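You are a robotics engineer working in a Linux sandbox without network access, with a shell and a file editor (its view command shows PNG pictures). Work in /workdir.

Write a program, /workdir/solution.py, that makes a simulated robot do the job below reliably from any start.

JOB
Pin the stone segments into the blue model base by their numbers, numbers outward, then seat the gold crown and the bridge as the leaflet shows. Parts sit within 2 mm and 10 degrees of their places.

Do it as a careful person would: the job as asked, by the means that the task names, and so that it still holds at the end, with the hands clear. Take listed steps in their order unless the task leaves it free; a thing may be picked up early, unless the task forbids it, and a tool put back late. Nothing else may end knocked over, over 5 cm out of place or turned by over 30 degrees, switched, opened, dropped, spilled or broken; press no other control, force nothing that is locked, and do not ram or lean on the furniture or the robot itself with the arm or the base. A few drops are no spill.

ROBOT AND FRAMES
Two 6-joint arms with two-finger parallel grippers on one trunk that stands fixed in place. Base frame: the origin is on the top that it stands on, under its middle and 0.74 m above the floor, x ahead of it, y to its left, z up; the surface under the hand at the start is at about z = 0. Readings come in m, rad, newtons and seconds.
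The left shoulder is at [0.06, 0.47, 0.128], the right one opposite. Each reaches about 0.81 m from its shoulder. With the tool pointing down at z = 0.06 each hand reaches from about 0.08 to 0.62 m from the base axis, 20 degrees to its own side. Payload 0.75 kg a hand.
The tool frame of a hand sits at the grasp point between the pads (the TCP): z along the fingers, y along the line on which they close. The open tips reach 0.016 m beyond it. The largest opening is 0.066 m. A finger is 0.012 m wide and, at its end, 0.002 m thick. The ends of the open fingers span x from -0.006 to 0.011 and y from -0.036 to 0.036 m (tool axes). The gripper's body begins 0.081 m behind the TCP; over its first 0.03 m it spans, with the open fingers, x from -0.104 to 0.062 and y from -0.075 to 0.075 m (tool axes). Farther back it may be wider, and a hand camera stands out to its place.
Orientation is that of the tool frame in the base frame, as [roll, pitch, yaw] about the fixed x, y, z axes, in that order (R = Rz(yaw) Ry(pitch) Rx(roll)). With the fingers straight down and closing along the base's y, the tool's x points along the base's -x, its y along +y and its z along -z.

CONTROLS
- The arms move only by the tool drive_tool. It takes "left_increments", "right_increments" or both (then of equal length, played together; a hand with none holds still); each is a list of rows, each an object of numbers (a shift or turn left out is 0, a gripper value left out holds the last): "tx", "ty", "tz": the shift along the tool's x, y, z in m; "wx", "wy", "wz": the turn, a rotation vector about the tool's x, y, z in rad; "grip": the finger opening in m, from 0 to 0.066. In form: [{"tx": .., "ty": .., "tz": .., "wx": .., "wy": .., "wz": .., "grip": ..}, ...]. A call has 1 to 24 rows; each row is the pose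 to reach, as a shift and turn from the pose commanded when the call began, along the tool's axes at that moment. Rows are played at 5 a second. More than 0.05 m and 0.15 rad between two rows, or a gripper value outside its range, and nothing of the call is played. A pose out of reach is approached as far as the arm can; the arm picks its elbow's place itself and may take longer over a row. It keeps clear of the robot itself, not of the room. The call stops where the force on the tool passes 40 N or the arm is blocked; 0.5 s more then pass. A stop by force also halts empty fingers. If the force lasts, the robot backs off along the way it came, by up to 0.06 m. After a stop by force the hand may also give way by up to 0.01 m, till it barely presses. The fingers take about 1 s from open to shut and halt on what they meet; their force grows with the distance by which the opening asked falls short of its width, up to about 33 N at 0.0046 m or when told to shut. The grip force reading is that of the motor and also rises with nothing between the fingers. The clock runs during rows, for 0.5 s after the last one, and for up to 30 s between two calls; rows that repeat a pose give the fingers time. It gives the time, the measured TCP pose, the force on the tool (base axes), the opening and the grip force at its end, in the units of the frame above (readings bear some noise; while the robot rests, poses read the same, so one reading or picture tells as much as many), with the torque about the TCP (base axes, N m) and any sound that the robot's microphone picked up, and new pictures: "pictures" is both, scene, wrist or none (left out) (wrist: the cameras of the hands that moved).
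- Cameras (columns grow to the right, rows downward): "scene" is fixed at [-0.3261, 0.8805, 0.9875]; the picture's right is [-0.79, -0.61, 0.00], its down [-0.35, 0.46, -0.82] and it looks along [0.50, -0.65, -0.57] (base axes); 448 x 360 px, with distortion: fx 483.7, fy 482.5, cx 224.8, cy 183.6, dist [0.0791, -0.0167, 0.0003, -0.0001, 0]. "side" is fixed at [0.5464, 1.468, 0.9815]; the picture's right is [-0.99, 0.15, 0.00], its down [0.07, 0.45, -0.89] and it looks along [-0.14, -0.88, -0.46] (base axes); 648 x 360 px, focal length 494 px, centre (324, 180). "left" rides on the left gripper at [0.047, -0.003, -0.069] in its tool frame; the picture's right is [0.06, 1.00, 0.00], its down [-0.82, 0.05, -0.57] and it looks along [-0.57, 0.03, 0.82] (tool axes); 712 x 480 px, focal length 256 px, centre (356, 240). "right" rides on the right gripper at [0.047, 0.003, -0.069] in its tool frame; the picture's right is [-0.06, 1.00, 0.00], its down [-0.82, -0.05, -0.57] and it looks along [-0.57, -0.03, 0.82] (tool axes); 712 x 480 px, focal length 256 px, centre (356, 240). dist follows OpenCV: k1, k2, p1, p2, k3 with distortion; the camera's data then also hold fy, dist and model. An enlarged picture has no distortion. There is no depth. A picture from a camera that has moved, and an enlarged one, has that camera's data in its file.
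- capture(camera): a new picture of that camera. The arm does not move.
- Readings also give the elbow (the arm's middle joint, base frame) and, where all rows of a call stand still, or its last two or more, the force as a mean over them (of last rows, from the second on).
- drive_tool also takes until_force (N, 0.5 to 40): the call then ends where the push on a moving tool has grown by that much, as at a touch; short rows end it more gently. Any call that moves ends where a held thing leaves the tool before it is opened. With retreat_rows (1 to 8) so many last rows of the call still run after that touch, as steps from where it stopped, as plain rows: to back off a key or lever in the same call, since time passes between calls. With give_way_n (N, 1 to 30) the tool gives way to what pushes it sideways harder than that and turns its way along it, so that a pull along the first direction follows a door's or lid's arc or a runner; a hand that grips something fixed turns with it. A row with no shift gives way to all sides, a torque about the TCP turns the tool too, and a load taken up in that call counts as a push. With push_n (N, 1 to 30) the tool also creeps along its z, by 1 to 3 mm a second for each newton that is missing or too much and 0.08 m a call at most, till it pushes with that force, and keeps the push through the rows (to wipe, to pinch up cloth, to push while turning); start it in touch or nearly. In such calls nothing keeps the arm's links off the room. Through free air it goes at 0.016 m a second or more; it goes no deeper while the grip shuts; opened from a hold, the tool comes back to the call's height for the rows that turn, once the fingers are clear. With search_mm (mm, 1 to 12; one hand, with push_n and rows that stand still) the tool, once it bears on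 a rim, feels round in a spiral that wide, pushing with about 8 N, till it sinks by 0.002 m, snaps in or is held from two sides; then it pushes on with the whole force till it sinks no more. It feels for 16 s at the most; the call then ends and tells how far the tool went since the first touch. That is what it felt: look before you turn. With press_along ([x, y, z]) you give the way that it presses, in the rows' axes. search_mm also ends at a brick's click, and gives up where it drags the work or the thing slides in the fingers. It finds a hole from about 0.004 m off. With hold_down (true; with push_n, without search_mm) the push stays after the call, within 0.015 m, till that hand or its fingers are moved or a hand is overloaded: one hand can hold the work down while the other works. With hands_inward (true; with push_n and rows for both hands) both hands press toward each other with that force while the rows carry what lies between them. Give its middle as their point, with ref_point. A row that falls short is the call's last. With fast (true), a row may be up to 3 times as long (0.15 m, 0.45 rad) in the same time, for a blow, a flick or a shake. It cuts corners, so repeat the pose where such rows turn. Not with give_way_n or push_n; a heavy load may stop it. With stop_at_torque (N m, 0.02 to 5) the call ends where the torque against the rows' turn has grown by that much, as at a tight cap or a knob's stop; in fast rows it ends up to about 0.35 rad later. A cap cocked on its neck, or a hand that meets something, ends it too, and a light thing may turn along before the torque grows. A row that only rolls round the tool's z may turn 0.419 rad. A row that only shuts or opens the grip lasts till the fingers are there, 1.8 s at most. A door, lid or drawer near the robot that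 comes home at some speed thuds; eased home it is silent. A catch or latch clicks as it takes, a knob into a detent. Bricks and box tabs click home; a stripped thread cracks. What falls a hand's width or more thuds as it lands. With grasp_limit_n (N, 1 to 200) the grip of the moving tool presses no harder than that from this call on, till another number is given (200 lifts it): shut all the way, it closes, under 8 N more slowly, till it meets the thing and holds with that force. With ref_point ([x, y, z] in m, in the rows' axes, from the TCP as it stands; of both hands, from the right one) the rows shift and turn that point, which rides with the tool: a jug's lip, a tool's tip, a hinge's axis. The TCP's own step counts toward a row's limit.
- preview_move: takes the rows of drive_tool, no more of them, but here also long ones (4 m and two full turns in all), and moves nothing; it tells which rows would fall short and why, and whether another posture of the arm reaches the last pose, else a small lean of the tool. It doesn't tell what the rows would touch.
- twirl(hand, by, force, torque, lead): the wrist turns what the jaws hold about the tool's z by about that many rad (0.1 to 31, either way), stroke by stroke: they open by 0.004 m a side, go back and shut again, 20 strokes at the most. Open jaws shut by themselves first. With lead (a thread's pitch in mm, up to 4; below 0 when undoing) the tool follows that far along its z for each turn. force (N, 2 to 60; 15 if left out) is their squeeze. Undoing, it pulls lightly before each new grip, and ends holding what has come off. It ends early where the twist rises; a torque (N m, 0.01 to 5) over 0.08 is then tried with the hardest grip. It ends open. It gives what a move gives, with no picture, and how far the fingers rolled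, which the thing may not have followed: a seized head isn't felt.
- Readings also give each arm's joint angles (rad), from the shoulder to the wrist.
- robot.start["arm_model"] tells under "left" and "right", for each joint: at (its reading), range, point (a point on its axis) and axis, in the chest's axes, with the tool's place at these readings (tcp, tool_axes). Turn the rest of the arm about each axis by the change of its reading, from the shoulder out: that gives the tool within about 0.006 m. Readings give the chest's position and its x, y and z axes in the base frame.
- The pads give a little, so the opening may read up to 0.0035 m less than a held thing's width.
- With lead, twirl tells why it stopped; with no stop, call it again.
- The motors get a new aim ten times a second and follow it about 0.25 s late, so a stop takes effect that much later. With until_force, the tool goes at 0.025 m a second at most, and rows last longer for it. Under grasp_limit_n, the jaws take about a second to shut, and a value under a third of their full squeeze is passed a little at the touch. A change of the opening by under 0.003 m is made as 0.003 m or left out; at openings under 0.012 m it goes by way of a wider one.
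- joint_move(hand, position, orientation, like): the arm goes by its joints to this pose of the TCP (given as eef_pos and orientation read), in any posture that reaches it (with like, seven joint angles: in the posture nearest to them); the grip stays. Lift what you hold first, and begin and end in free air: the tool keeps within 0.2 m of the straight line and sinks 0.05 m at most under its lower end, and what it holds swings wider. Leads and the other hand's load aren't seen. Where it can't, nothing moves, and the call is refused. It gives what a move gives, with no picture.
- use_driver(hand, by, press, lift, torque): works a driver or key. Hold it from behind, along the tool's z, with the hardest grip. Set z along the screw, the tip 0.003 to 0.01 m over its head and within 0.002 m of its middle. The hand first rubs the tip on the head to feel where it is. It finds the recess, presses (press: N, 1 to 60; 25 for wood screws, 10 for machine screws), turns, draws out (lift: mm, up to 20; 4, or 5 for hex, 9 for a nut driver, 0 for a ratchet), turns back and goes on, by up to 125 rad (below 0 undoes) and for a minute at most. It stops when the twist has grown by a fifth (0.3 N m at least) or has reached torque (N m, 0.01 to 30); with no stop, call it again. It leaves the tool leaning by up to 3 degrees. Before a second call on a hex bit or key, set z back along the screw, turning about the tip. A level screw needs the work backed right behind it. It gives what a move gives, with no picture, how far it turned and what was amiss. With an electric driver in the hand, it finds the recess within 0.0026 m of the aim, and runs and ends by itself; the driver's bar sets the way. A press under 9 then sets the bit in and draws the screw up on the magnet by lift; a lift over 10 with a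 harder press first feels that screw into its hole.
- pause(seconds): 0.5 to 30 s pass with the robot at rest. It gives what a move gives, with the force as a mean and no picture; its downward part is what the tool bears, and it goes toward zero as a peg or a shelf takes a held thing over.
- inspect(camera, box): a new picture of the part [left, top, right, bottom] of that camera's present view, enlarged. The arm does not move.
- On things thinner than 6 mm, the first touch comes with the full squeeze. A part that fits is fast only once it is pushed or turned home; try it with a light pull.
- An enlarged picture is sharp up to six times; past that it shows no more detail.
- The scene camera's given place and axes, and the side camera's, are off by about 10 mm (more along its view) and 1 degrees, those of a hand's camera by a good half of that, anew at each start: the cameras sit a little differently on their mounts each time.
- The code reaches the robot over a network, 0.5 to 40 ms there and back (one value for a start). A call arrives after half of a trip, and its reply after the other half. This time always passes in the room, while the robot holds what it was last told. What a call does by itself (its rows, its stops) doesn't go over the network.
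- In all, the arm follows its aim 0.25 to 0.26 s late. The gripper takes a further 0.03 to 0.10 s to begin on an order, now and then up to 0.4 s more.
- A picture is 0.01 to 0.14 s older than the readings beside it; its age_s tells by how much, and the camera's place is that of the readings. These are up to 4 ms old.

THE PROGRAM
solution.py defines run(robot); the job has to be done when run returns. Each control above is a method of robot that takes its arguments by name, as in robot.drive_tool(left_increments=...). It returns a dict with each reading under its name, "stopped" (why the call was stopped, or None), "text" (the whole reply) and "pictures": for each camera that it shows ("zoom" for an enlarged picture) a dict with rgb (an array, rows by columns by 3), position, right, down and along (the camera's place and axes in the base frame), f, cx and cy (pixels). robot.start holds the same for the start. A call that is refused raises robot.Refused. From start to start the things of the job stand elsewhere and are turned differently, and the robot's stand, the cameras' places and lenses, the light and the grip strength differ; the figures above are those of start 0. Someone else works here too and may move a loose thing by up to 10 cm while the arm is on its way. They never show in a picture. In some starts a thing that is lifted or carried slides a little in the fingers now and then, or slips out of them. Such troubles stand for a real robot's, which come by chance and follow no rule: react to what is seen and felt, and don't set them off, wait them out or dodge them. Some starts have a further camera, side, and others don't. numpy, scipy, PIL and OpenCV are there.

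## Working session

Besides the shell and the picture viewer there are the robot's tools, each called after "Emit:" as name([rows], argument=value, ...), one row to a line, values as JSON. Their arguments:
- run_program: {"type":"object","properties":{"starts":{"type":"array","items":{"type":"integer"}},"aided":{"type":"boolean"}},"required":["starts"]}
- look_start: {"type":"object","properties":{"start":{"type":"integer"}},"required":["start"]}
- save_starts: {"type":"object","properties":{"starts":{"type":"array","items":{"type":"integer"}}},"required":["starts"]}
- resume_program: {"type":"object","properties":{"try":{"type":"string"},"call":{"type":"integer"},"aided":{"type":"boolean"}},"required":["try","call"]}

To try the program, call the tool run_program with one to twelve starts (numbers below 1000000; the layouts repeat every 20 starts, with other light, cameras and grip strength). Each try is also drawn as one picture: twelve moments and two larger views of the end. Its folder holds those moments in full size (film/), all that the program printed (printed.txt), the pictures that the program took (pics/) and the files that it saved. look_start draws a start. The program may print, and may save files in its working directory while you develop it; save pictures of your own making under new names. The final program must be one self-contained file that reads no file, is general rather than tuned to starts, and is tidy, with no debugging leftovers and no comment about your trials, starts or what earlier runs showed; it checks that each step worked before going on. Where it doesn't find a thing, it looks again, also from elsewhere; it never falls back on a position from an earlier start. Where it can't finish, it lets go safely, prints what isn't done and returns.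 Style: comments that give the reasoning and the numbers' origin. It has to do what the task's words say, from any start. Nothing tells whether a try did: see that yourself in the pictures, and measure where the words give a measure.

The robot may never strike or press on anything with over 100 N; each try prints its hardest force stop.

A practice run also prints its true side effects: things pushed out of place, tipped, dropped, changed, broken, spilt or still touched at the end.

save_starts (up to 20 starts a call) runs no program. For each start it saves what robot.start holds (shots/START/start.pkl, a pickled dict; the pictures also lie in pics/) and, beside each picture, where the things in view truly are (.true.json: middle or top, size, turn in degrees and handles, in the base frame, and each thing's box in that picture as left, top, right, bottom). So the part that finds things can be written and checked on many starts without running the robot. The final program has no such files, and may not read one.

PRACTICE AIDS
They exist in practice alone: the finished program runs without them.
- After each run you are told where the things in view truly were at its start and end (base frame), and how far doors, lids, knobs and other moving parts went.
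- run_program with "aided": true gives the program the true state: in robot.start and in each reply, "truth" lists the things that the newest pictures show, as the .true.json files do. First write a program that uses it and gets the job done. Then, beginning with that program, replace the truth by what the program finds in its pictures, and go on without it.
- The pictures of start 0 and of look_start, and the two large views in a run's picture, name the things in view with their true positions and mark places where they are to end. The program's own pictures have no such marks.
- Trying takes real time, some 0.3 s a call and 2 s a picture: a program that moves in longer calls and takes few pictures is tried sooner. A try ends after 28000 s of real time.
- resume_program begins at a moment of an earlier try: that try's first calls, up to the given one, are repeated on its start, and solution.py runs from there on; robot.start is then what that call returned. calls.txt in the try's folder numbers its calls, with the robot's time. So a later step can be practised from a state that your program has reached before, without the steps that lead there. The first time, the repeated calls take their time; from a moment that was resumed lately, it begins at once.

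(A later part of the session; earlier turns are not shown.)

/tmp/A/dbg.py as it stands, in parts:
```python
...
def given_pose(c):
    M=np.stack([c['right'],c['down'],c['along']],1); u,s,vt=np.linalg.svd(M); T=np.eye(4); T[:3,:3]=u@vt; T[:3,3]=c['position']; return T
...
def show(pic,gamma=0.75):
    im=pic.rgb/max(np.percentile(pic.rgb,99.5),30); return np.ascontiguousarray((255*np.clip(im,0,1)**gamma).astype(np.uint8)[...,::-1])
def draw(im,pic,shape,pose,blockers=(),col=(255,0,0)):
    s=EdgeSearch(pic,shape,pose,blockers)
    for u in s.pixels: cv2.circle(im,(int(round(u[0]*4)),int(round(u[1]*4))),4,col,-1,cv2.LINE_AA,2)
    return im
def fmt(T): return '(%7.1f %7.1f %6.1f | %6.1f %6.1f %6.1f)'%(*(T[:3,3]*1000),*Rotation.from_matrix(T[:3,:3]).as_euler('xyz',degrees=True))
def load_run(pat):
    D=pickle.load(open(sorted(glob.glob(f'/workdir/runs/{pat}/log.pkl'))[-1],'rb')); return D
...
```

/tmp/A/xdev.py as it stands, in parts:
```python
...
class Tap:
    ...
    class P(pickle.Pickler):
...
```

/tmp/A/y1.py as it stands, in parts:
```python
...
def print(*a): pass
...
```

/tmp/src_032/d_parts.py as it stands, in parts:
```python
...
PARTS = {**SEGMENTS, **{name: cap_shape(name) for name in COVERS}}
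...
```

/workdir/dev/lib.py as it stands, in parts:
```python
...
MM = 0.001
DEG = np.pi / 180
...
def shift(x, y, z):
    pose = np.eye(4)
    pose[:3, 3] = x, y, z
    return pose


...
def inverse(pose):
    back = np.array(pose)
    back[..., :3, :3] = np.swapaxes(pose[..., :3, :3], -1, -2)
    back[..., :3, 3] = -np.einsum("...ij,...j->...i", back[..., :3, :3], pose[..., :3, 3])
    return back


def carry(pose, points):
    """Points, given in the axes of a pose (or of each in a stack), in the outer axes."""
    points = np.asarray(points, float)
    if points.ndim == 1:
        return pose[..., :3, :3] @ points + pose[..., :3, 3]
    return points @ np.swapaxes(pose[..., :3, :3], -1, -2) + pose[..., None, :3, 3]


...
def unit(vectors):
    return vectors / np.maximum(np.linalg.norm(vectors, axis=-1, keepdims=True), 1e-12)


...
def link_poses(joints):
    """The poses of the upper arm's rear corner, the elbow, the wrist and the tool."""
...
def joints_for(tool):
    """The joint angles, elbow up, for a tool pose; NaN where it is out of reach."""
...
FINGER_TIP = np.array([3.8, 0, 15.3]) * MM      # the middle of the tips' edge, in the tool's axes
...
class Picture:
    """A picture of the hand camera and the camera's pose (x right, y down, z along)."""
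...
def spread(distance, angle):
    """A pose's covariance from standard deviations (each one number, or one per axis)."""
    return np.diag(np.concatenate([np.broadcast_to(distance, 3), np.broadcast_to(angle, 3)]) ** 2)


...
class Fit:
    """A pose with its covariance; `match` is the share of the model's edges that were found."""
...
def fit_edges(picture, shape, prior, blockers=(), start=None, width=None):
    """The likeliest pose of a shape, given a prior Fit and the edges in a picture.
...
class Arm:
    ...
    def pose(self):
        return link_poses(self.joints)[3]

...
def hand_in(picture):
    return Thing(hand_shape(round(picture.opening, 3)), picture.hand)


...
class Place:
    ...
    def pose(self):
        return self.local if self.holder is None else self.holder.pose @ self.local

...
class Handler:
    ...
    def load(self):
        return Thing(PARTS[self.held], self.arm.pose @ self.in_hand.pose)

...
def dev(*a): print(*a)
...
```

```bash
cd /workdir/dev; cat src/g_arm.py; sed -n '/== crown/,/== final/p' ../runs/034_start130/dev.txt | cut -c1-150
```

```text
# ---------------------------------------------------------------------------
# The arm: calibrated readings, and moves that allow for the joints' friction
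# ---------------------------------------------------------------------------

class Trouble(Exception):
    """A step has not worked; the caller looks again and plans anew."""


class NoWay(Trouble):
    """A move can't be made as planned; all is still where it was, so a new plan will do."""


class Short(Trouble):
    """The robot has ended a move early to keep clear of itself."""


class Cramped(Trouble):
    """No grip on a part has room."""


class Lost(Trouble):
    """A thing is not where it was last seen."""

    def __init__(self, thing):
        super().__init__("something is no longer in its place")
        self.thing = thing


def read_tool(reply, hand="right"):
    pose = shift(*reply[hand + "_eef_pos"])
    pose[:3, :3] = Rotation.from_euler("xyz", reply[hand + "_orientation"]).as_matrix()
    return pose


def as_rows(poses, grip):
    """Rows for drive_tool from poses in the axes of the pose commanded so far."""
    steps = step_between(np.eye(4), poses)
    for last, spin in zip(steps[:, 3:], steps[1:, 3:]):
        # Past half a turn the rotation vector has to go on growing, or the row would lead back the other way.
        longer = spin - 2 * np.pi * unit(spin)
        if spin.any() and np.linalg.norm(longer - last) < np.linalg.norm(spin - last):
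            spin[:] = longer
    return [dict(zip(("tx", "ty", "tz", "wx", "wy", "wz"), step.tolist()), grip=float(grip)) for step in steps]


def read_camera(data):
    pose = shift(*data["position"])
    pose[:3, :3] = Rotation.from_matrix(np.column_stack([data["right"], data["down"], data["along"]])).as_matrix()
    return pose


def straight(start, end, spacing=4 * MM):
    """Poses on the straight way from start to end, both included."""
    step = step_between(start, end)
    count = int(max(np.linalg.norm(step[:3]) / spacing, np.linalg.norm(step[3:]) / 0.05)) + 2
    return np.array([nudged(start, share * step) for share in np.linspace(0, 1, count)])


def evenly(aims, pace):
    """Joint angles on the way through the given ones, with the hand at most `pace` (m) and 0.13 rad apart."""
    fine = np.vstack([aims[0],
                      *(np.linspace(a, b, 2 + int(abs(b - a).max() / 0.01))[1:] for a, b in zip(aims, aims[1:]))])
    poses = link_poses(fine)[3]
    distance, angle = gap_between(poses[:-1], poses[1:])
    progress = np.r_[0, np.cumsum(np.maximum(distance / pace, angle / 0.13) + 1e-9)]
    marks = np.linspace(0, progress[-1], int(progress[-1]) + 2)[1:]
    return np.column_stack([np.interp(marks, progress, column) for column in fine.T])


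def park_left_arm(robot):
    """Takes the idle left hand, level as it is, out of the right arm's half of the table."""
    here = read_tool(robot.start, "left")
    if here[1, 3] < 0.35:
        goal = shift(0.3 - here[0, 3], 0.4 - here[1, 3], 0.02) @ here
        robot.drive_tool(left_increments=as_rows(inverse(here) @ straight(here, goal, 0.035)[1:], WIDE_OPEN))


class Arm:
    # A joint moves only when its aim leads it by so much (rad): backward in the first row,
    # forward in the second. These were read in small steps to and fro, and are adapted on the way.
    LEADS = np.array([[-3.0, -18.0, -6.5, -2.5, -6.0, -3.5], [3.0, 11.0, 6.5, 2.5, 5.0, 3.5]]) * 1e-3
    # The shoulder's leads change with the arm's reach beyond 0.3 m, in rad per metre.
    LEADS_BY_REACH = np.array([[0, -0.07, 0, 0, 0, 0], [0, -0.02, 0, 0, 0, 0]])
    # Every step of a joint scatters by about this much, so smaller ones are not worth making.
    LEAST_STEP = np.array([0.8, 1.0, 1.0, 1.2, 1.2, 2.0]) * 1e-3

    def __init__(self, robot):
        self.robot = robot
        self.offsets = np.zeros(6)
        self.note(robot.start)
        self.lens = robot.start["pictures"]["right"]
        self.given_camera = self.camera = inverse(read_tool(robot.start)) @ read_camera(self.lens)
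        self.grip = WIDE_OPEN
        self.load = np.zeros((0, 3))    # the corners of what the hand holds, in its axes
        self.learnt = np.zeros((2, 6))
        self.guess_aim()

    def guess_aim(self):
        """Rows count from the pose commanded last, which is not known at the start or after a stop."""
        self.aim, self.aim_is_known = self.reading + self.leads(self.reading).mean(0), False

    def fix_aim(self):
        """Commands a guessed aim outright, which moves the hand by some millimetres at most."""
        tool = link_poses(self.aim)[3]
        if not self.aim_is_known:
            with suppress(self.robot.Refused):
                angles = Rotation.from_matrix(tool[:3, :3]).as_euler("xyz")
                self.note(self.robot.joint_move(hand="right", position=tool[:3, 3].tolist(),
                                                orientation=angles.tolist(), like=self.reply["right_joint angles"]))
                self.aim_is_known = not self.reply["stopped"]
                dev("AIM", ((self.aim - self.reading) * 1e3).round(), self.reply["stopped"])  # dev

    def leads(self, joints):
        _, _, wrist, tool = link_poses(joints)
        reach = np.linalg.norm((0.7 * wrist + 0.3 * tool)[..., :2, 3] - SHOULDER[:2], axis=-1)
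        return self.LEADS + self.learnt + self.LEADS_BY_REACH * (reach - 0.3)[..., None, None]

    def note(self, reply):
        self.reply = reply
        self.reading = joints_for(read_tool(reply))
        self.opening = reply["right_gripper_width"]

    @property
    def joints(self):
        return self.reading + self.offsets

    @property
    def pose(self):
        return link_poses(self.joints)[3]

    def camera_pose(self, reading):
        return link_poses(reading + self.offsets)[3] @ self.camera

    def rows_to(self, aims):
        return as_rows(inverse(link_poses(self.aim)[3]) @ link_poses(aims)[3], self.grip)

    def send(self, aims, **options):
        """Plays joint aims as rows, 24 in a call."""
        for first in range(0, len(aims), 24):
            self.note(self.robot.drive_tool(right_increments=self.rows_to(aims[first:first + 24]), **options))
            self.aim, stopped = aims[first:first + 24][-1], self.reply["stopped"]
            # A row that falls short ends the call without a stop.
            if stopped or "out of reach" in self.reply["text"] or not (abs(self.aim - self.reading) < 0.2).all():
                dev("STOP", np.round(self.aim, 2), np.round(self.reading, 2), [l for l in self.reply["text"].split("\n") if not l.startswith(("left_", "right_", "chest", "time"))])  # dev
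                self.guess_aim()
                raise Trouble(stopped) if stopped else Short("a row fell short")

    def preview(self, path):
        """What the robot says to a way through true joint angles; it has its own idea of its body."""
        aims = path[np.linspace(0, len(path) - 1, min(len(path), 24)).round().astype(int)] - self.offsets
        text = self.robot.preview_move(right_increments=self.rows_to(aims + self.leads(aims).mean(1)))["text"]
        if "fall short" in text: dev("PREVIEW", text[:200], np.round(aims[[0, len(aims) // 2, -1]], 2).tolist())  # dev
        return text

    def follow(self, legs, pace=0.04, learn=True):
        """Moves through true joint angles, with aims that lead the joints as friction needs."""
        rows, goal = [self.aim], self.reading
        for leg in legs:
            goals = np.vstack([goal, leg - self.offsets])
            steps, goal = np.diff(goals, axis=0), goals[-1]
            # The first aim only takes up the slack, so that all joints then start together.
            driven = (abs(steps) > 1e-4) & (np.ptp(goals, axis=0) > self.LEAST_STEP)
            ways = (np.sign(steps) * driven)[[0, *range(len(steps))]]
            leads = self.leads(goals)
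            aims = goals + leads.mean(1) + ways * (leads[:, 1] - leads.mean(1))
            # The arm is 0.25 s late, so it gets two rows to arrive, or it would cut the corner.
            rows += [*evenly(np.vstack([rows[-1], aims]), pace), aims[-1], aims[-1]]
        # The last row eases off, lest the joints creep on.
        self.send(np.array(rows[1:] + [goal + leads[-1].mean(0)]))
        if learn and self.aim_is_known and not self.is_pressing():
            change = (0.4 * (goal - self.reading) * abs(ways[-1])).clip(-0.006, 0.006)
            # A part of it holds for the other way too: the middle between the leads drifts.
            self.learnt += change * np.where(ways[-1] == np.array([[-1], [1]]), 1.0, 0.7)

    def slide(self, goal, pace=0.012, learn=True):
        """Moves the hand straight to a pose nearby."""
        path = joints_for(straight(self.pose, goal, 0.015)[1:])
        if not np.isfinite(path).all() or abs(path - self.joints).max() > 0.9:
            raise NoWay("the pose is out of reach")
        self.follow([path], pace, learn)

    def settle(self, goal, frame, tolerance, tries=8):
        """Corrects the pose until a frame that rides on the hand is within a tolerance on each of its axes."""
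        for _ in range(tries):
            if (abs((inverse(goal @ frame) @ self.pose @ frame)[:3, 3]) < tolerance).all():
                break
            self.slide(goal)
            if self.is_pressing():
                break

    def is_pressing(self):
        """Whether the hand bears on something; the joints' friction alone reads up to 12 N at rest."""
        return self.reply["right_ft_force"][2] > 12

    def has_lost_load(self):
        """Whether the fingers, told to shut, have met (the thinnest part is 7 mm thick)."""
        return self.grip == 0 and self.opening < 3.5 * MM

    def set_grip(self, opening, **options):
        self.grip = min(opening, WIDE_OPEN)
        self.send(np.array([self.aim, self.aim]), **options)

    def look(self, points=None):
        """A new picture, enlarged (six times at most) to what holds the given points."""
        if points is None:
            data = self.robot.capture(camera="right")["pictures"]["right"]
        else:
            whole = Picture(self.lens, self.camera_pose(self.reading))
            pixels = whole.pixels(np.asarray(points))
            half = np.clip((np.ptp(pixels, axis=0) / whole.size).max() / 2, 1 / 12, 1 / 2) * whole.size
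            middle = np.clip((pixels.min(0) + pixels.max(0)) / 2, half, whole.size - half)
            frame = np.r_[middle - half, middle + half].round().astype(int).tolist()
            data = self.robot.inspect(camera="right", box=frame)["pictures"]["zoom"]
        picture = Picture(data, self.camera_pose(self.reading))
        picture.reading, picture.opening, picture.hand, picture.load = self.reading, self.opening, self.pose, self.load
        return picture
 574  773s p151 == crown
 574  773s p151 SNAP install crown
 576  773s p151  plan crown cost 2.2 tilt 0 w 11 to base
 582  791s p152     fit crown m0.97 n51 (-0.5 0.6 -0.3 | -1.2 0.8 0.5)
 589  802s p152  grip 9.4 of 10.6 18.2
 591  804s p153     fit crown m0.98 n28 (0.2 0.3 0.6 | -0.6 -2.1 0.3)
 595  809s p154     fit crown m0.97 n28 (0.0 -0.0 0.2 | -0.3 0.1 0.1)
 596  809s p155     fit base m0.91 n1254 (0.8 -0.3 0.4 | -0.5 -0.0 -0.0)
 597  812s p155 SNAP insert crown
 598  812s p156     fit base m0.92 n914 (-0.4 -0.4 0.0 | -0.5 -0.0 0.0)
 599  812s p157     fit crown m0.97 n28 (0.0 -0.1 0.1 | -0.5 0.1 0.2)
 600  813s p157   over [0.3 0.4 9.2]
 601  815s p157   in [0.3 0.2 0.9] [0.9, -0.2, 0.2]
 602  816s p157   down [-0.  -0.4  0.8] [-0.6, -1.6, -1.0]
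 603  816s p158     fit crown m0.91 n17 (0.1 -0.0 0.2 | -0.2 0.2 0.2)
 603  816s p158   seen [ 0.1 -0.4  1. ]
 609  825s p159     fit base m0.89 n1668 (-0.2 -1.0 0.4 | -0.2 0.4 -0.1)
 610  825s p160     fit crown m0.99 n47 (-0.1 0.1 0.0 | 0.3 0.2 -0.1)
 610  825s p160   check crown m0.99 (-0.1 0.1 0.0 | 0.3 0.2 -0.1) None
 610  825s p160 == bridge
 610  825s p160 SNAP install bridge
 612  825s p160  plan bridge cost 0.7 tilt 0 w 11 to base
 616  831s p161     fit bridge m0.95 n168 (-0.1 -0.2 -0.1 | -0.2 0.2 0.1)
 619  837s p161  grip 9.2 of 10.6 18.3
 621  839s p162     fit bridge m0.94 n111 (-1.3 -0.1 -0.5 | -0.4 -0.2 -1.0)
 625  844s p163     fit bridge m0.95 n111 (-0.0 -0.1 0.0 | -1.0 0.7 -0.0)
 626  844s p164     fit base m0.86 n963 (-0.2 1.7 -0.3 | -0.4 0.2 0.0)
 627  846s p164 SNAP insert bridge
 628  846s p165     fit base m0.94 n664 (-0.3 -0.1 0.1 | -0.5 0.3 -0.1)
 629  846s p166     fit bridge m0.94 n112 (-0.0 -0.0 -0.0 | -0.5 0.1 0.0)
 629  846s p166   over [-0.1 -0.7  9.1]
 630  848s p166   in [-0.6  0.9  1.3] [1.1, 1.8, 0.0]
 631  849s p166   down [-0.2  0.8  1.1] [0.3, -1.1, -1.9]
 632  849s p167     fit bridge m0.92 n113 (0.1 -0.1 -0.1 | -0.3 -0.3 -0.1)
 632  849s p167   seen [-0.2  0.8  1. ]
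 638  858s p168     fit base m0.90 n1494 (0.7 -0.4 -0.0 | -0.5 0.2 0.3)
 639  858s p169     fit bridge m0.85 n143 (-0.4 0.1 -0.2 | -0.2 -0.1 0.3)
 639  858s p169   check bridge m0.85 (-0.4 0.1 -0.2 | -0.2 -0.1 0.3) None
 639  858s p169 == final
```

```bash
cd /workdir/dev; cat > fin.py <<'E'
"""pictures of a final run, posed with a dev run's calibration of the same start"""
from dbg import *
def fpic(run,n,D):
    f=sorted(glob.glob('/workdir/runs/%s/pics/%03d_*.png'%(run,n)))[0]
    c=json.load(open(f[:-4]+'.json')); c['rgb']=cv2.imread(f)[...,::-1].copy()
    reading=joints_for(given_pose(c)@inverse(D['given']))
    hand=link_poses(reading+D['offsets'])[3]
    p=Picture(c,hand@D['camera']); p.hand=hand; p.reading=reading; p.opening=0.0093; p.load=np.zeros((0,3)); return p
E
cat > t_cap.py <<'E'
from fin import *
D=load_run('034_start130')
f=[f for f in D['fits'] if f['pic']==166][0]; P=D['pics'][166]
good=inverse(P['hand'])@f['fit'][0]; print('good in hand',fmt(good),' tip in part',carry(inverse(good),FINGER_TIP)*1e3)
ims=[]
for n in (694,698,702,720,737,752,755,782):
    p=fpic('033_start130',n,D); best=None
    for z in (-4,-2,0,2,4):
      for x in (-3,0,3):
        st=p.hand@shift(x*MM,0,z*MM)@good
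        fit=fit_edges(p,PARTS['bridge'],Fit(st,spread(np.array([2,2,2])*MM,4*DEG)),[hand_in(p)])
        if best is None or fit.match>best.match: best=fit
    ih=inverse(p.hand)@best.pose
    print(n,round(best.match,2),best.count,fmt(ih),'tip in part',(carry(inverse(ih),FINGER_TIP)*1e3).round(1),'world',fmt(best.pose))
    ims.append(draw(show(p),p,PARTS['bridge'],best.pose,[hand_in(p)]))
cv2.imwrite('/tmp/m.png',cv2.resize(np.vstack([np.hstack(ims[:4]),np.hstack(ims[4:])]),None,fx=.55,fy=.55,interpolation=cv2.INTER_AREA))
E
python3 t_cap.py; cat src/d_parts.py | sed -n 1,136p
```

```text
good in hand (    3.7    -0.2   17.5 |  177.8   -0.5 -179.0)  tip in part [-0.114  0.16   2.216]
694 0.94 112 (    4.0    -0.2   13.3 |  178.7   -0.1 -178.6) tip in part [ 0.2  0.3 -2. ] world (  321.4   -51.9   53.0 |   -0.6    1.5   95.3)
698 0.95 113 (    4.0    -0.2   13.2 |  178.0   -0.4 -179.2) tip in part [ 0.2  0.3 -2.1] world (  302.9  -150.3   79.6 |   -1.2    0.5  -12.6)
702 0.95 113 (    4.0    -0.2   13.2 |  178.4   -0.5 -179.2) tip in part [ 0.2  0.2 -2.1] world (  299.9  -152.1   55.9 |   -0.5    0.2  -13.0)
720 0.97 113 (    3.8    -0.1   13.1 |  179.6    2.5 -179.3) tip in part [-0.1  0.1 -2.2] world (  300.9  -151.5   55.6 |    1.0   -3.3  -13.1)
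737 0.95 113 (    4.0    -0.3   12.9 |  177.0    0.0  180.0) tip in part [ 0.2  0.4 -2.4] world (  302.8  -151.2   57.0 |   -1.7    0.2  -12.0)
752 0.96 114 (    4.2    -0.3   11.1 |  176.6   -0.8 -179.9) tip in part [ 0.4  0.5 -4.1] world (  300.2  -151.8   51.1 |   -2.3    0.6  -12.8)
755 0.95 114 (    4.1    -0.3   11.1 |  176.1   -0.6 -179.8) tip in part [ 0.4  0.6 -4.1] world (  299.9  -151.8   55.6 |   -3.0   -0.2  -12.9)
782 0.96 114 (    4.2    -0.2   11.1 |  177.3   -0.9 -180.0) tip in part [ 0.5  0.4 -4.2] world (  300.7  -151.7   55.0 |   -1.5   -0.3  -12.7)


# ---------------------------------------------------------------------------
# The parts (mm and degrees), fitted to close pictures of each from several sides
# ---------------------------------------------------------------------------

# Half of the stone's cross-section, as (y, z): under teeth, under a stump, and in the gap.
PROFILE = [(8.1, 0.0), (8.1, 11.05), (5.35, 17.0)]
DIE_PROFILE = [(8.1, 0.0), (8.1, 11.1), (5.3, 16.2)]
GAP_PROFILE = [(8.1, 0.0), (8.1, 11.1), (3.6, 15.4)]
# The pin's sections: thickness, width and z.
PIN = [(2.8, 6.9, 0.0), (2.8, 6.9, -7.0), (1.2, 4.1, -11.05)]
# Kinds of tooth: half length, half width, height, how square each side view is, and the plan.
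TEETH = {"molar": (4.5, 5.1, 6.7, 5.8, 4.8, 3.5), "premolar": (3.1, 4.3, 6.85, 4.7, 4.5, 2.6),
         "canine": (3.45, 3.7, 8.1, 2.85, 1.4, 2.25), "central": (3.65, 3.1, 7.9, 8.0, 0.9, 2.85),
         "lateral": (2.8, 3.1, 7.9, 7.5, 0.9, 2.8)}
# The stumps' sections: length, width and z.
STUMPS = {"large": [(5.55, 6.3, 16.2), (3.95, 4.7, 20.35)], "small": [(4.15, 5.15, 16.2), (2.7, 3.8, 20.3)]}
# Each segment's two cut faces (x, y and turn), and what stands on it (kind, x, y and turn).
CUTS = {1: ((-4.4, -0.05, 2.4), (4.45, 0.0, -1.4)), 2: ((-4.8, -0.15, 4.6), (4.85, -0.15, -4.3)),
        3: ((-10.05, -1.4, 19.8), (10.3, -1.1, -11.5)), 4: ((-6.95, -1.2, 20.7), (7.0, -1.2, -20.4)),
        5: ((-6.95, -1.25, 20.9), (7.0, -1.2, -20.1)), 6: ((-6.8, -0.75, 10.4), (6.8, -0.75, -15.6)),
        7: ((-3.4, -0.1, 4.4), (3.45, -0.1, -3.9)), 8: ((-4.4, -0.1, 3.2), (4.45, -0.15, -5.0)),
        9: ((-4.85, -0.05, 1.8), (4.85, -0.1, -2.9))}
TOPS = {1: [("molar", 0.0, 0.0, 0.0)], 2: [("large", 0.0, 0.0, 0.0)],
        3: [("premolar", 7.35, -0.55, -8.0), ("premolar", 0.45, -0.1, -1.0), ("canine", -6.85, -0.7, 11.0)],
        4: [("lateral", 4.2, -0.45, -12.0), ("central", -3.35, -0.3, 10.0)],
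        5: [("central", 3.35, -0.3, -10.0), ("lateral", -4.2, -0.45, 12.0)],
        6: [("canine", 3.55, -0.15, -6.0), ("premolar", -3.75, -0.3, 6.0)],
        7: [("small", 0.0, 0.0, 0.0)], 8: [], 9: [("large", 0.0, 0.0, 0.0)]}
# The crown and the bridge's three teeth: sections (half length, half width, z) from the rim up.
MOLAR_CAP = [(4.55, 4.8, 0.0), (4.95, 5.35, 3.5), (4.8, 5.1, 5.65), (4.35, 4.4, 7.2), (2.7, 2.8, 7.9)]
CAPS = {2: MOLAR_CAP, 9: MOLAR_CAP,
        7: [(3.15, 3.95, 0.0), (3.35, 4.45, 3.6), (3.3, 4.15, 5.65), (2.9, 3.6, 7.1), (1.8, 3.0, 7.9)],
        8: [(4.2, 4.75, 0.0), (4.55, 5.35, 3.5), (4.5, 5.0, 5.75), (4.0, 4.35, 7.3), (2.5, 2.7, 7.9)]}
# The stand: its plate's length, width and thickness, how high the posts reach, their
# lengths and widths, and where (x, y and turn) the crown and the bridge sit.
PLATE = (100.5, 40.1, 9.7, 22.0)
POSTS = {2: (8.0, 8.75), 7: (6.1, 7.8), 9: (8.0, 8.75)}
SEATS = {"crown": (28.2, 0.0, 0.0), "bridge": (-20.2, 0.0, 0.0)}


def placed(rings, x, y, angle):
    return carry(shift(x, y, 0) @ turn("z", angle * DEG), np.reshape(rings, (-1, 3))).reshape(np.shape(rings))


def oval(length, width, squareness, z):
    angles = (np.arange(16) + 0.5) * np.pi / 8
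    ring = np.column_stack([np.cos(angles), np.sin(angles)])
    ring /= (abs(ring) ** squareness).sum(1, keepdims=True) ** (1 / squareness)
    return np.column_stack([ring * (length, width), np.full(16, z)])


def stone_body(profile, cuts):
    """The cross-section, swept in an arc from one cut face through the pin's axis to the other."""
    ring = [(0, y, z) for y, z in profile] + [(0, -y, z) for y, z in reversed(profile)]
    arc = np.polyfit((-1, 0, 1), (cuts[0], (0, 0, 0), cuts[1]), 2)
    return Loft([placed(ring, *np.polyval(arc, along)) for along in np.linspace(-1, 1, 5)], "stone")


def top_piece(kind, x, y, angle):
    if kind in STUMPS:
        return Loft(placed([rounded(length, width, 0.5, z) for length, width, z in STUMPS[kind]], x, y, angle),
                    "red", crease=60 * DEG, trust=0.7)
    length, width, height, square_x, square_y, plan = TEETH[kind]
    rings = [oval(length * np.sqrt(1 - (0.98 * share) ** square_x), width * np.sqrt(1 - (0.98 * share) ** square_y),
                  plan, PROFILE[2][1] + share * height) for share in (0, 0.3, 0.55, 0.75, 0.9, 1)]
    return Loft(placed(rings, x, y, angle), "stone", crease=np.pi, trust=0.4, spacing=1.2)


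def segment_shape(number):
    profile = GAP_PROFILE if number == 8 else DIE_PROFILE if number in (2, 7, 9) else PROFILE
    return Shape([stone_body(profile, CUTS[number]),
                  Loft([rectangle(*section) for section in PIN], "brass", crease=15 * DEG)] +
                 [top_piece(*top) for top in TOPS[number]])


# Each cap covers the segments with these numbers, and has the axes of the middle one.
COVERS = {"crown": (2,), "bridge": (7, 8, 9)}


def over_segment(name, number, rings):
    """Rings that are given over a segment, in the axes of the cap that covers it."""
    covered = COVERS[name]
    pose = inverse(SLOTS[covered[len(covered) // 2]]) @ SLOTS[number]
    return placed(rings, *pose[:2, 3] / MM, heading(pose) / DEG)


def cap_shape(name):
    return Shape([Loft(over_segment(name, number, [oval(length, width, 3.2, z) for length, width, z in CAPS[number]]),
                       "gold" if name == "crown" else "white", crease=np.pi) for number in COVERS[name]])


def stand_shape():
    length, width, top, post_top = PLATE
    posts = [placed(over_segment(name, number, [rectangle(*POSTS[number], z) for z in (top, post_top)]), *SEATS[name])
             for name in COVERS for number in COVERS[name] if number in POSTS]
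    return Shape([Loft([rounded(length, width, 2.5, z) for z in (1, top)], "dark", crease=50 * DEG, spacing=1.5)] +
                 [Loft(rings, "black") for rings in posts])


SEGMENTS = {number: segment_shape(number) for number in CUTS}
PARTS = {**SEGMENTS, **{name: cap_shape(name) for name in COVERS}}
STAND = stand_shape()
ON_STAND = {name: shift(x * MM, y * MM, PLATE[3] * MM) @ turn("z", angle * DEG)
            for name, (x, y, angle) in SEATS.items()}
ON_BASE = {**SLOTS, "crown": SLOTS[2] @ shift(0, 0, DIE_PROFILE[2][1] * MM),
           "bridge": SLOTS[8] @ shift(0, 0, DIE_PROFILE[2][1] * MM)}


@lru_cache(maxsize=None)
def model_with(seated):
    """The base's top with the named parts in it. The fingers may hide most of its outline, but not all of those too."""
    top = Loft([[(x, y, z) for x, y in BASE_OUTLINE] for z in (-0.05, 0)], "blue", spacing=1.5)
    parts = [loft.moved(ON_BASE[name]) for name in seated for loft in PARTS[name].lofts if loft.paint != "brass"]
    return Shape([top] + parts, [slot_outline(pose) for pose in SLOTS.values()])


# The numbers on the outer faces, in squares of half a millimetre, centred 5.6 mm above the foot.
DIGIT_ROWS = """
    ....++.... ...+##+... ...+##+... .....+++.. .++#####+. ....+++... .########. ...+##+... ...+##+...
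    ..+###+... .+######+. ..######+. ....+###.. .#######+. ..+#####.. .########. .+######+. .+######..
    .#####+... .###..###. .###..###. ....####.. .##+...... .+##+.##+. ......+##. .###..###. .###.+##+.
    .#..##+... .##...+##. .##...+##. ...+#+##.. .##+...... .##+...+.. ......##+. .##+..+##. .##...+##.
    ....##+... ......+##. ......+##. ...##.##.. .##++++... .##....... .....+##.. .##+..+##. .##...+##.
    ....##+... ......##+. ....+###.. ..##..##.. .#######.. .##+####.. .....##... ..######.. .##+..+##.
    ....##+... ....+###.. ....###+.. .+#+..##.. .###++###. .###++###. ....##+... ..+#####.. .###++###.
    ....##+... ...+###... .....+###. .##...##.. .++...+##. .##+..+##. ...+##.... .##+..+##. ..####+##.
    ....##+... ..+##+.... .......##. +##+####++ .......##+ .##....##. ...###.... +##....##+ ...++..##.
    ....##+... .+##+..... .+#....##+ ########## .++....##+ .##+..+##. ...##+.... +##....##+ ..+...+##.
    ....##+... .###...... .###..+##. ......##+. .##+..###. .###..###. ...##..... .##+..+##. .###.+##+.
    .########. +########+ .+######+. ......##.. .+######+. ..######+. ..+##..... .+######+. .+######..
    .++++++++. .########. ..++##++.. ......##.. ..++##+... ...+##+... ..+++..... ...+##+... ...+#++...
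""".split()
DIGITS = {number: np.array([[".+#".index(mark) for mark in row] for row in DIGIT_ROWS[number - 1::9]], np.float32)
          for number in SEGMENTS}
```

View /tmp/m.png

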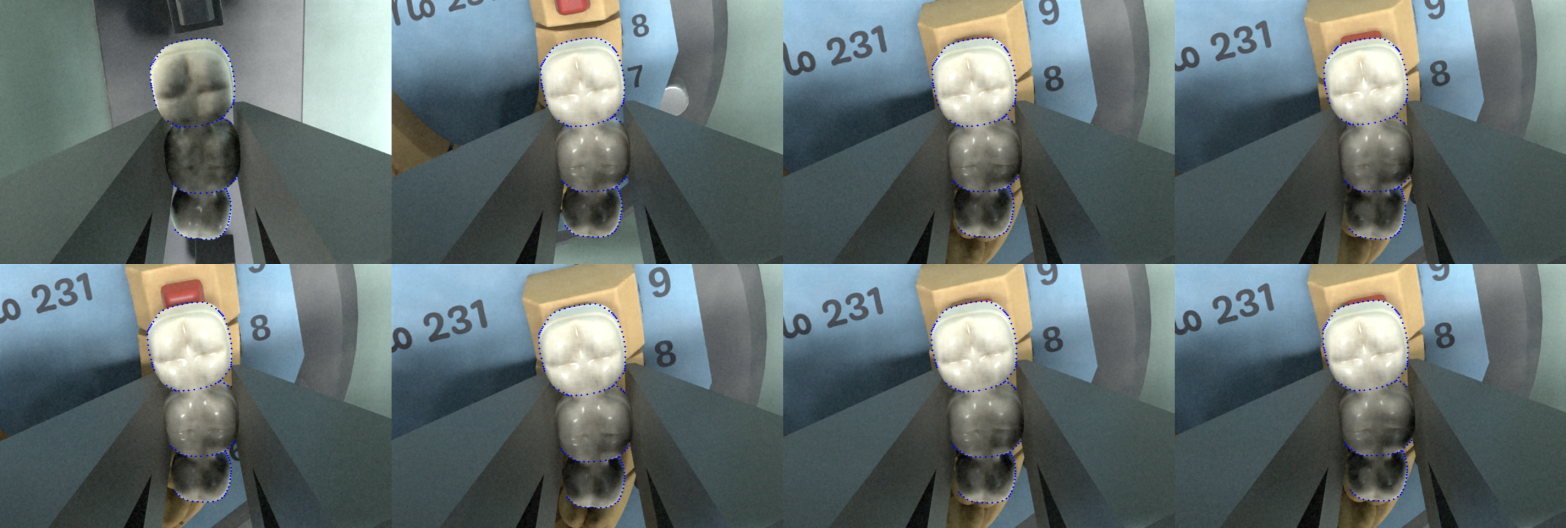

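```bash
cd /workdir/dev; cat > t_cap2.py <<'E'
from fin import *
import os
rows=[]
for r in sorted(glob.glob('/workdir/runs/0[23]*_start*')):
    n=os.path.basename(r)
    if n[:3] not in('029','030','032','034') or not os.path.exists(r+'/log.pkl'): continue
    D=load_run(n); T=open(r+'/dev.txt').read().split('\n')
    st=[l for l in T if ' stand ' in l and 'fit' not in l][:1]
    out=n+' '+(st[0].split('stand')[1][:5] if st else '')
    for name in ('crown','bridge'):
        fs=[f for f in D['fits'] if f['shape']==name][:3]
        if len(fs)<3: continue
        P=D['pics'][fs[1]['pic']]; tip=carry(inverse(inverse(P['hand'])@fs[1]['fit'][0]),FINGER_TIP)*1e3
        P=D['pics'][fs[2]['pic']]; tip2=carry(inverse(inverse(P['hand'])@fs[2]['fit'][0]),FINGER_TIP)*1e3
        out+=' | %s prior z %.1f fit z %.1f m%.2f tip %.1f %.1f'%(name,fs[0]['prior'][0][2,3]*1e3,fs[0]['fit'][0][2,3]*1e3,fs[0]['fit'][2],tip[2],tip2[2])
    print(out)
D=load_run('034_start130')
for n,name in((656,'crown'),(689,'bridge')):
  p=fpic('033_start130',n,D); p.opening=0.028
  f=[f for f in D['fits'] if f['shape']==name][0]['fit'][0]
  for dz in(-6,-4,-2,0,2,4):
    sight=unit(f[:3,3]-p.eye); st=shift(*(sight/sight[2]*dz*MM))@f
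    fit=fit_edges(p,PARTS[name],Fit(st,spread(1*MM,2*DEG)),[hand_in(p)])
    fit2=fit_edges(p,PARTS[name],Fit(st,spread(2.5*MM,2*DEG)),[hand_in(p)])
    print(name,'prior z %.1f'%(st[2,3]*1e3),'-> %.1f m%.2f'%(fit.pose[2,3]*1e3,fit.match),'wide -> %.1f m%.2f'%(fit2.pose[2,3]*1e3,fit2.match))
E
python3 t_cap2.py
```

```text
029_start20  0.83 | crown prior z 22.7 fit z 22.2 m0.89 tip 0.9 0.6 | bridge prior z 23.3 fit z 23.3 m0.95 tip 1.4 1.5
029_start21  0.78 | crown prior z 22.9 fit z 22.6 m0.91 tip 1.6 1.7 | bridge prior z 23.5 fit z 23.5 m0.94 tip 2.6 2.8
029_start22  0.8  | crown prior z 22.8 fit z 22.6 m0.94 tip -0.1 -0.1 | bridge prior z 23.6 fit z 23.4 m0.96 tip 1.6 1.6
029_start23  0.77 | crown prior z 21.8 fit z 21.8 m0.98 tip 0.4 0.4 | bridge prior z 22.3 fit z 22.6 m0.94 tip -0.5 -0.4
029_start24  0.78 | crown prior z 23.2 fit z 22.8 m0.96 tip 0.8 0.8 | bridge prior z 23.7 fit z 23.5 m0.96 tip 1.9 2.0
029_start25  0.75 | crown prior z 21.7 fit z 21.7 m0.99 tip 0.5 0.4 | bridge prior z 22.8 fit z 22.9 m0.95 tip 1.3 1.3
029_start26  0.81 | crown prior z 22.6 fit z 22.5 m0.95 tip 1.8 1.9 | bridge prior z 23.4 fit z 23.7 m0.96 tip -1.6 -1.5
029_start27  0.74 | crown prior z 22.4 fit z 22.2 m0.96 tip 2.7 2.5 | bridge prior z 23.2 fit z 23.0 m0.95 tip 2.1 2.9
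029_start28  0.81 | crown prior z 24.2 fit z 24.2 m0.48 tip 33.3 1.6 | bridge prior z 23.1 fit z 23.4 m0.95 tip 1.3 1.4
029_start30  0.79 | crown prior z 21.5 fit z 21.6 m0.96 tip 1.2 1.1 | bridge prior z 22.2 fit z 22.0 m0.94 tip 2.3 2.3
029_start32  0.79 | crown prior z 22.2 fit z 22.2 m0.96 tip 1.8 1.8 | bridge prior z 23.4 fit z 23.5 m0.95 tip 1.1 1.3
029_start34  0.82 | crown prior z 22.7 fit z 22.1 m0.99 tip 1.1 1.1 | bridge prior z 23.3 fit z 23.0 m0.94 tip 2.1 2.0
030_start29  0.69 | crown prior z 24.0 fit z 22.6 m0.95 tip 2.5 2.4 | bridge prior z 23.4 fit z 23.2 m0.93 tip 2.2 2.4
030_start31  0.75 | crown prior z 22.4 fit z 22.3 m0.97 tip 1.5 1.5 | bridge prior z 23.1 fit z 23.0 m0.95 tip 2.4 2.4
030_start33  0.68 | crown prior z 22.5 fit z 21.9 m0.81 tip 1.7 1.5 | bridge prior z 22.9 fit z 23.2 m0.95 tip 1.5 1.4
030_start35  0.82 | crown prior z 22.0 fit z 21.8 m0.95 tip -0.8 -0.8 | bridge prior z 22.9 fit z 23.1 m0.95 tip 0.7 0.9
030_start36  0.73 | crown prior z 22.2 fit z 22.1 m0.92 tip 1.8 1.9 | bridge prior z 22.5 fit z 22.7 m0.94 tip 1.3 1.3
030_start37  0.82 | crown prior z 22.4 fit z 22.6 m0.99 tip 2.0 2.1 | bridge prior z 23.3 fit z 23.2 m0.95 tip 2.5 2.7
030_start38  0.76 | crown prior z 22.3 fit z 22.2 m0.82 tip 2.2 2.3 | bridge prior z 23.2 fit z 23.2 m0.96 tip 2.8 2.8
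030_start39  0.76 | crown prior z 22.9 fit z 22.5 m0.99 tip 1.9 1.9 | bridge prior z 23.3 fit z 23.3 m0.95 tip 1.4 1.6
032_start100  0.78 | crown prior z 23.2 fit z 22.5 m0.93 tip 2.1 1.9 | bridge prior z 24.0 fit z 23.7 m0.94 tip 1.6 1.6
032_start108  0.8  | crown prior z 23.3 fit z 23.0 m0.98 tip 0.6 0.6 | bridge prior z 23.7 fit z 23.6 m0.95 tip 3.4 3.4
032_start109  0.69 | crown prior z 24.5 fit z 20.8 m0.93 tip 2.8 2.5 | bridge prior z 23.9 fit z 23.4 m0.94 tip 1.6 1.7
032_start111  0.7  | crown prior z 22.4 fit z 21.8 m0.95 tip -0.2 -0.2 | bridge prior z 23.1 fit z 22.9 m0.92 tip 2.4 2.5
032_start112  0.73 | crown prior z 21.3 fit z 21.5 m0.99 tip -1.0 -0.8 | bridge prior z 23.0 fit z 23.0 m0.96 tip 2.8 3.1
034_start127  0.79 | crown prior z 22.4 fit z 21.8 m0.95 tip 0.3 0.4 | bridge prior z 22.9 fit z 22.8 m0.95 tip 1.4 1.6
034_start130  0.83 | crown prior z 21.1 fit z 20.8 m0.97 tip 2.1 2.0 | bridge prior z 22.1 fit z 21.9 m0.95 tip 2.2 2.2
034_start132  0.79 | crown prior z 21.3 fit z 21.0 m0.97 tip 1.0 1.0 | bridge prior z 22.8 fit z 22.8 m0.94 tip 2.7 3.0
034_start138  0.8  | crown prior z 22.7 fit z 22.4 m0.93 tip 2.0 2.1 | bridge prior z 23.4 fit z 23.5 m0.95 tip 2.0 2.2
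crown prior z 14.8 -> 15.5 m0.85 wide -> 12.8 m0.90
crown prior z 16.8 -> 17.7 m0.93 wide -> 15.0 m0.87
crown prior z 18.8 -> 19.0 m0.96 wide -> 16.7 m0.89
crown prior z 20.8 -> 20.7 m0.97 wide -> 19.8 m0.97
crown prior z 22.8 -> 21.5 m0.95 wide -> 20.0 m0.97
crown prior z 24.8 -> 24.7 m0.63 wide -> 21.5 m0.64
bridge prior z 15.9 -> 19.4 m0.79 wide -> 22.2 m0.95
bridge prior z 17.9 -> 21.9 m0.96 wide -> 22.2 m0.96
bridge prior z 19.9 -> 22.1 m0.96 wide -> 22.2 m0.96
bridge prior z 21.9 -> 22.2 m0.96 wide -> 22.2 m0.96
bridge prior z 23.9 -> 22.3 m0.96 wide -> 22.3 m0.96
bridge prior z 25.9 -> 22.4 m0.95 wide -> 22.3 m0.96
```

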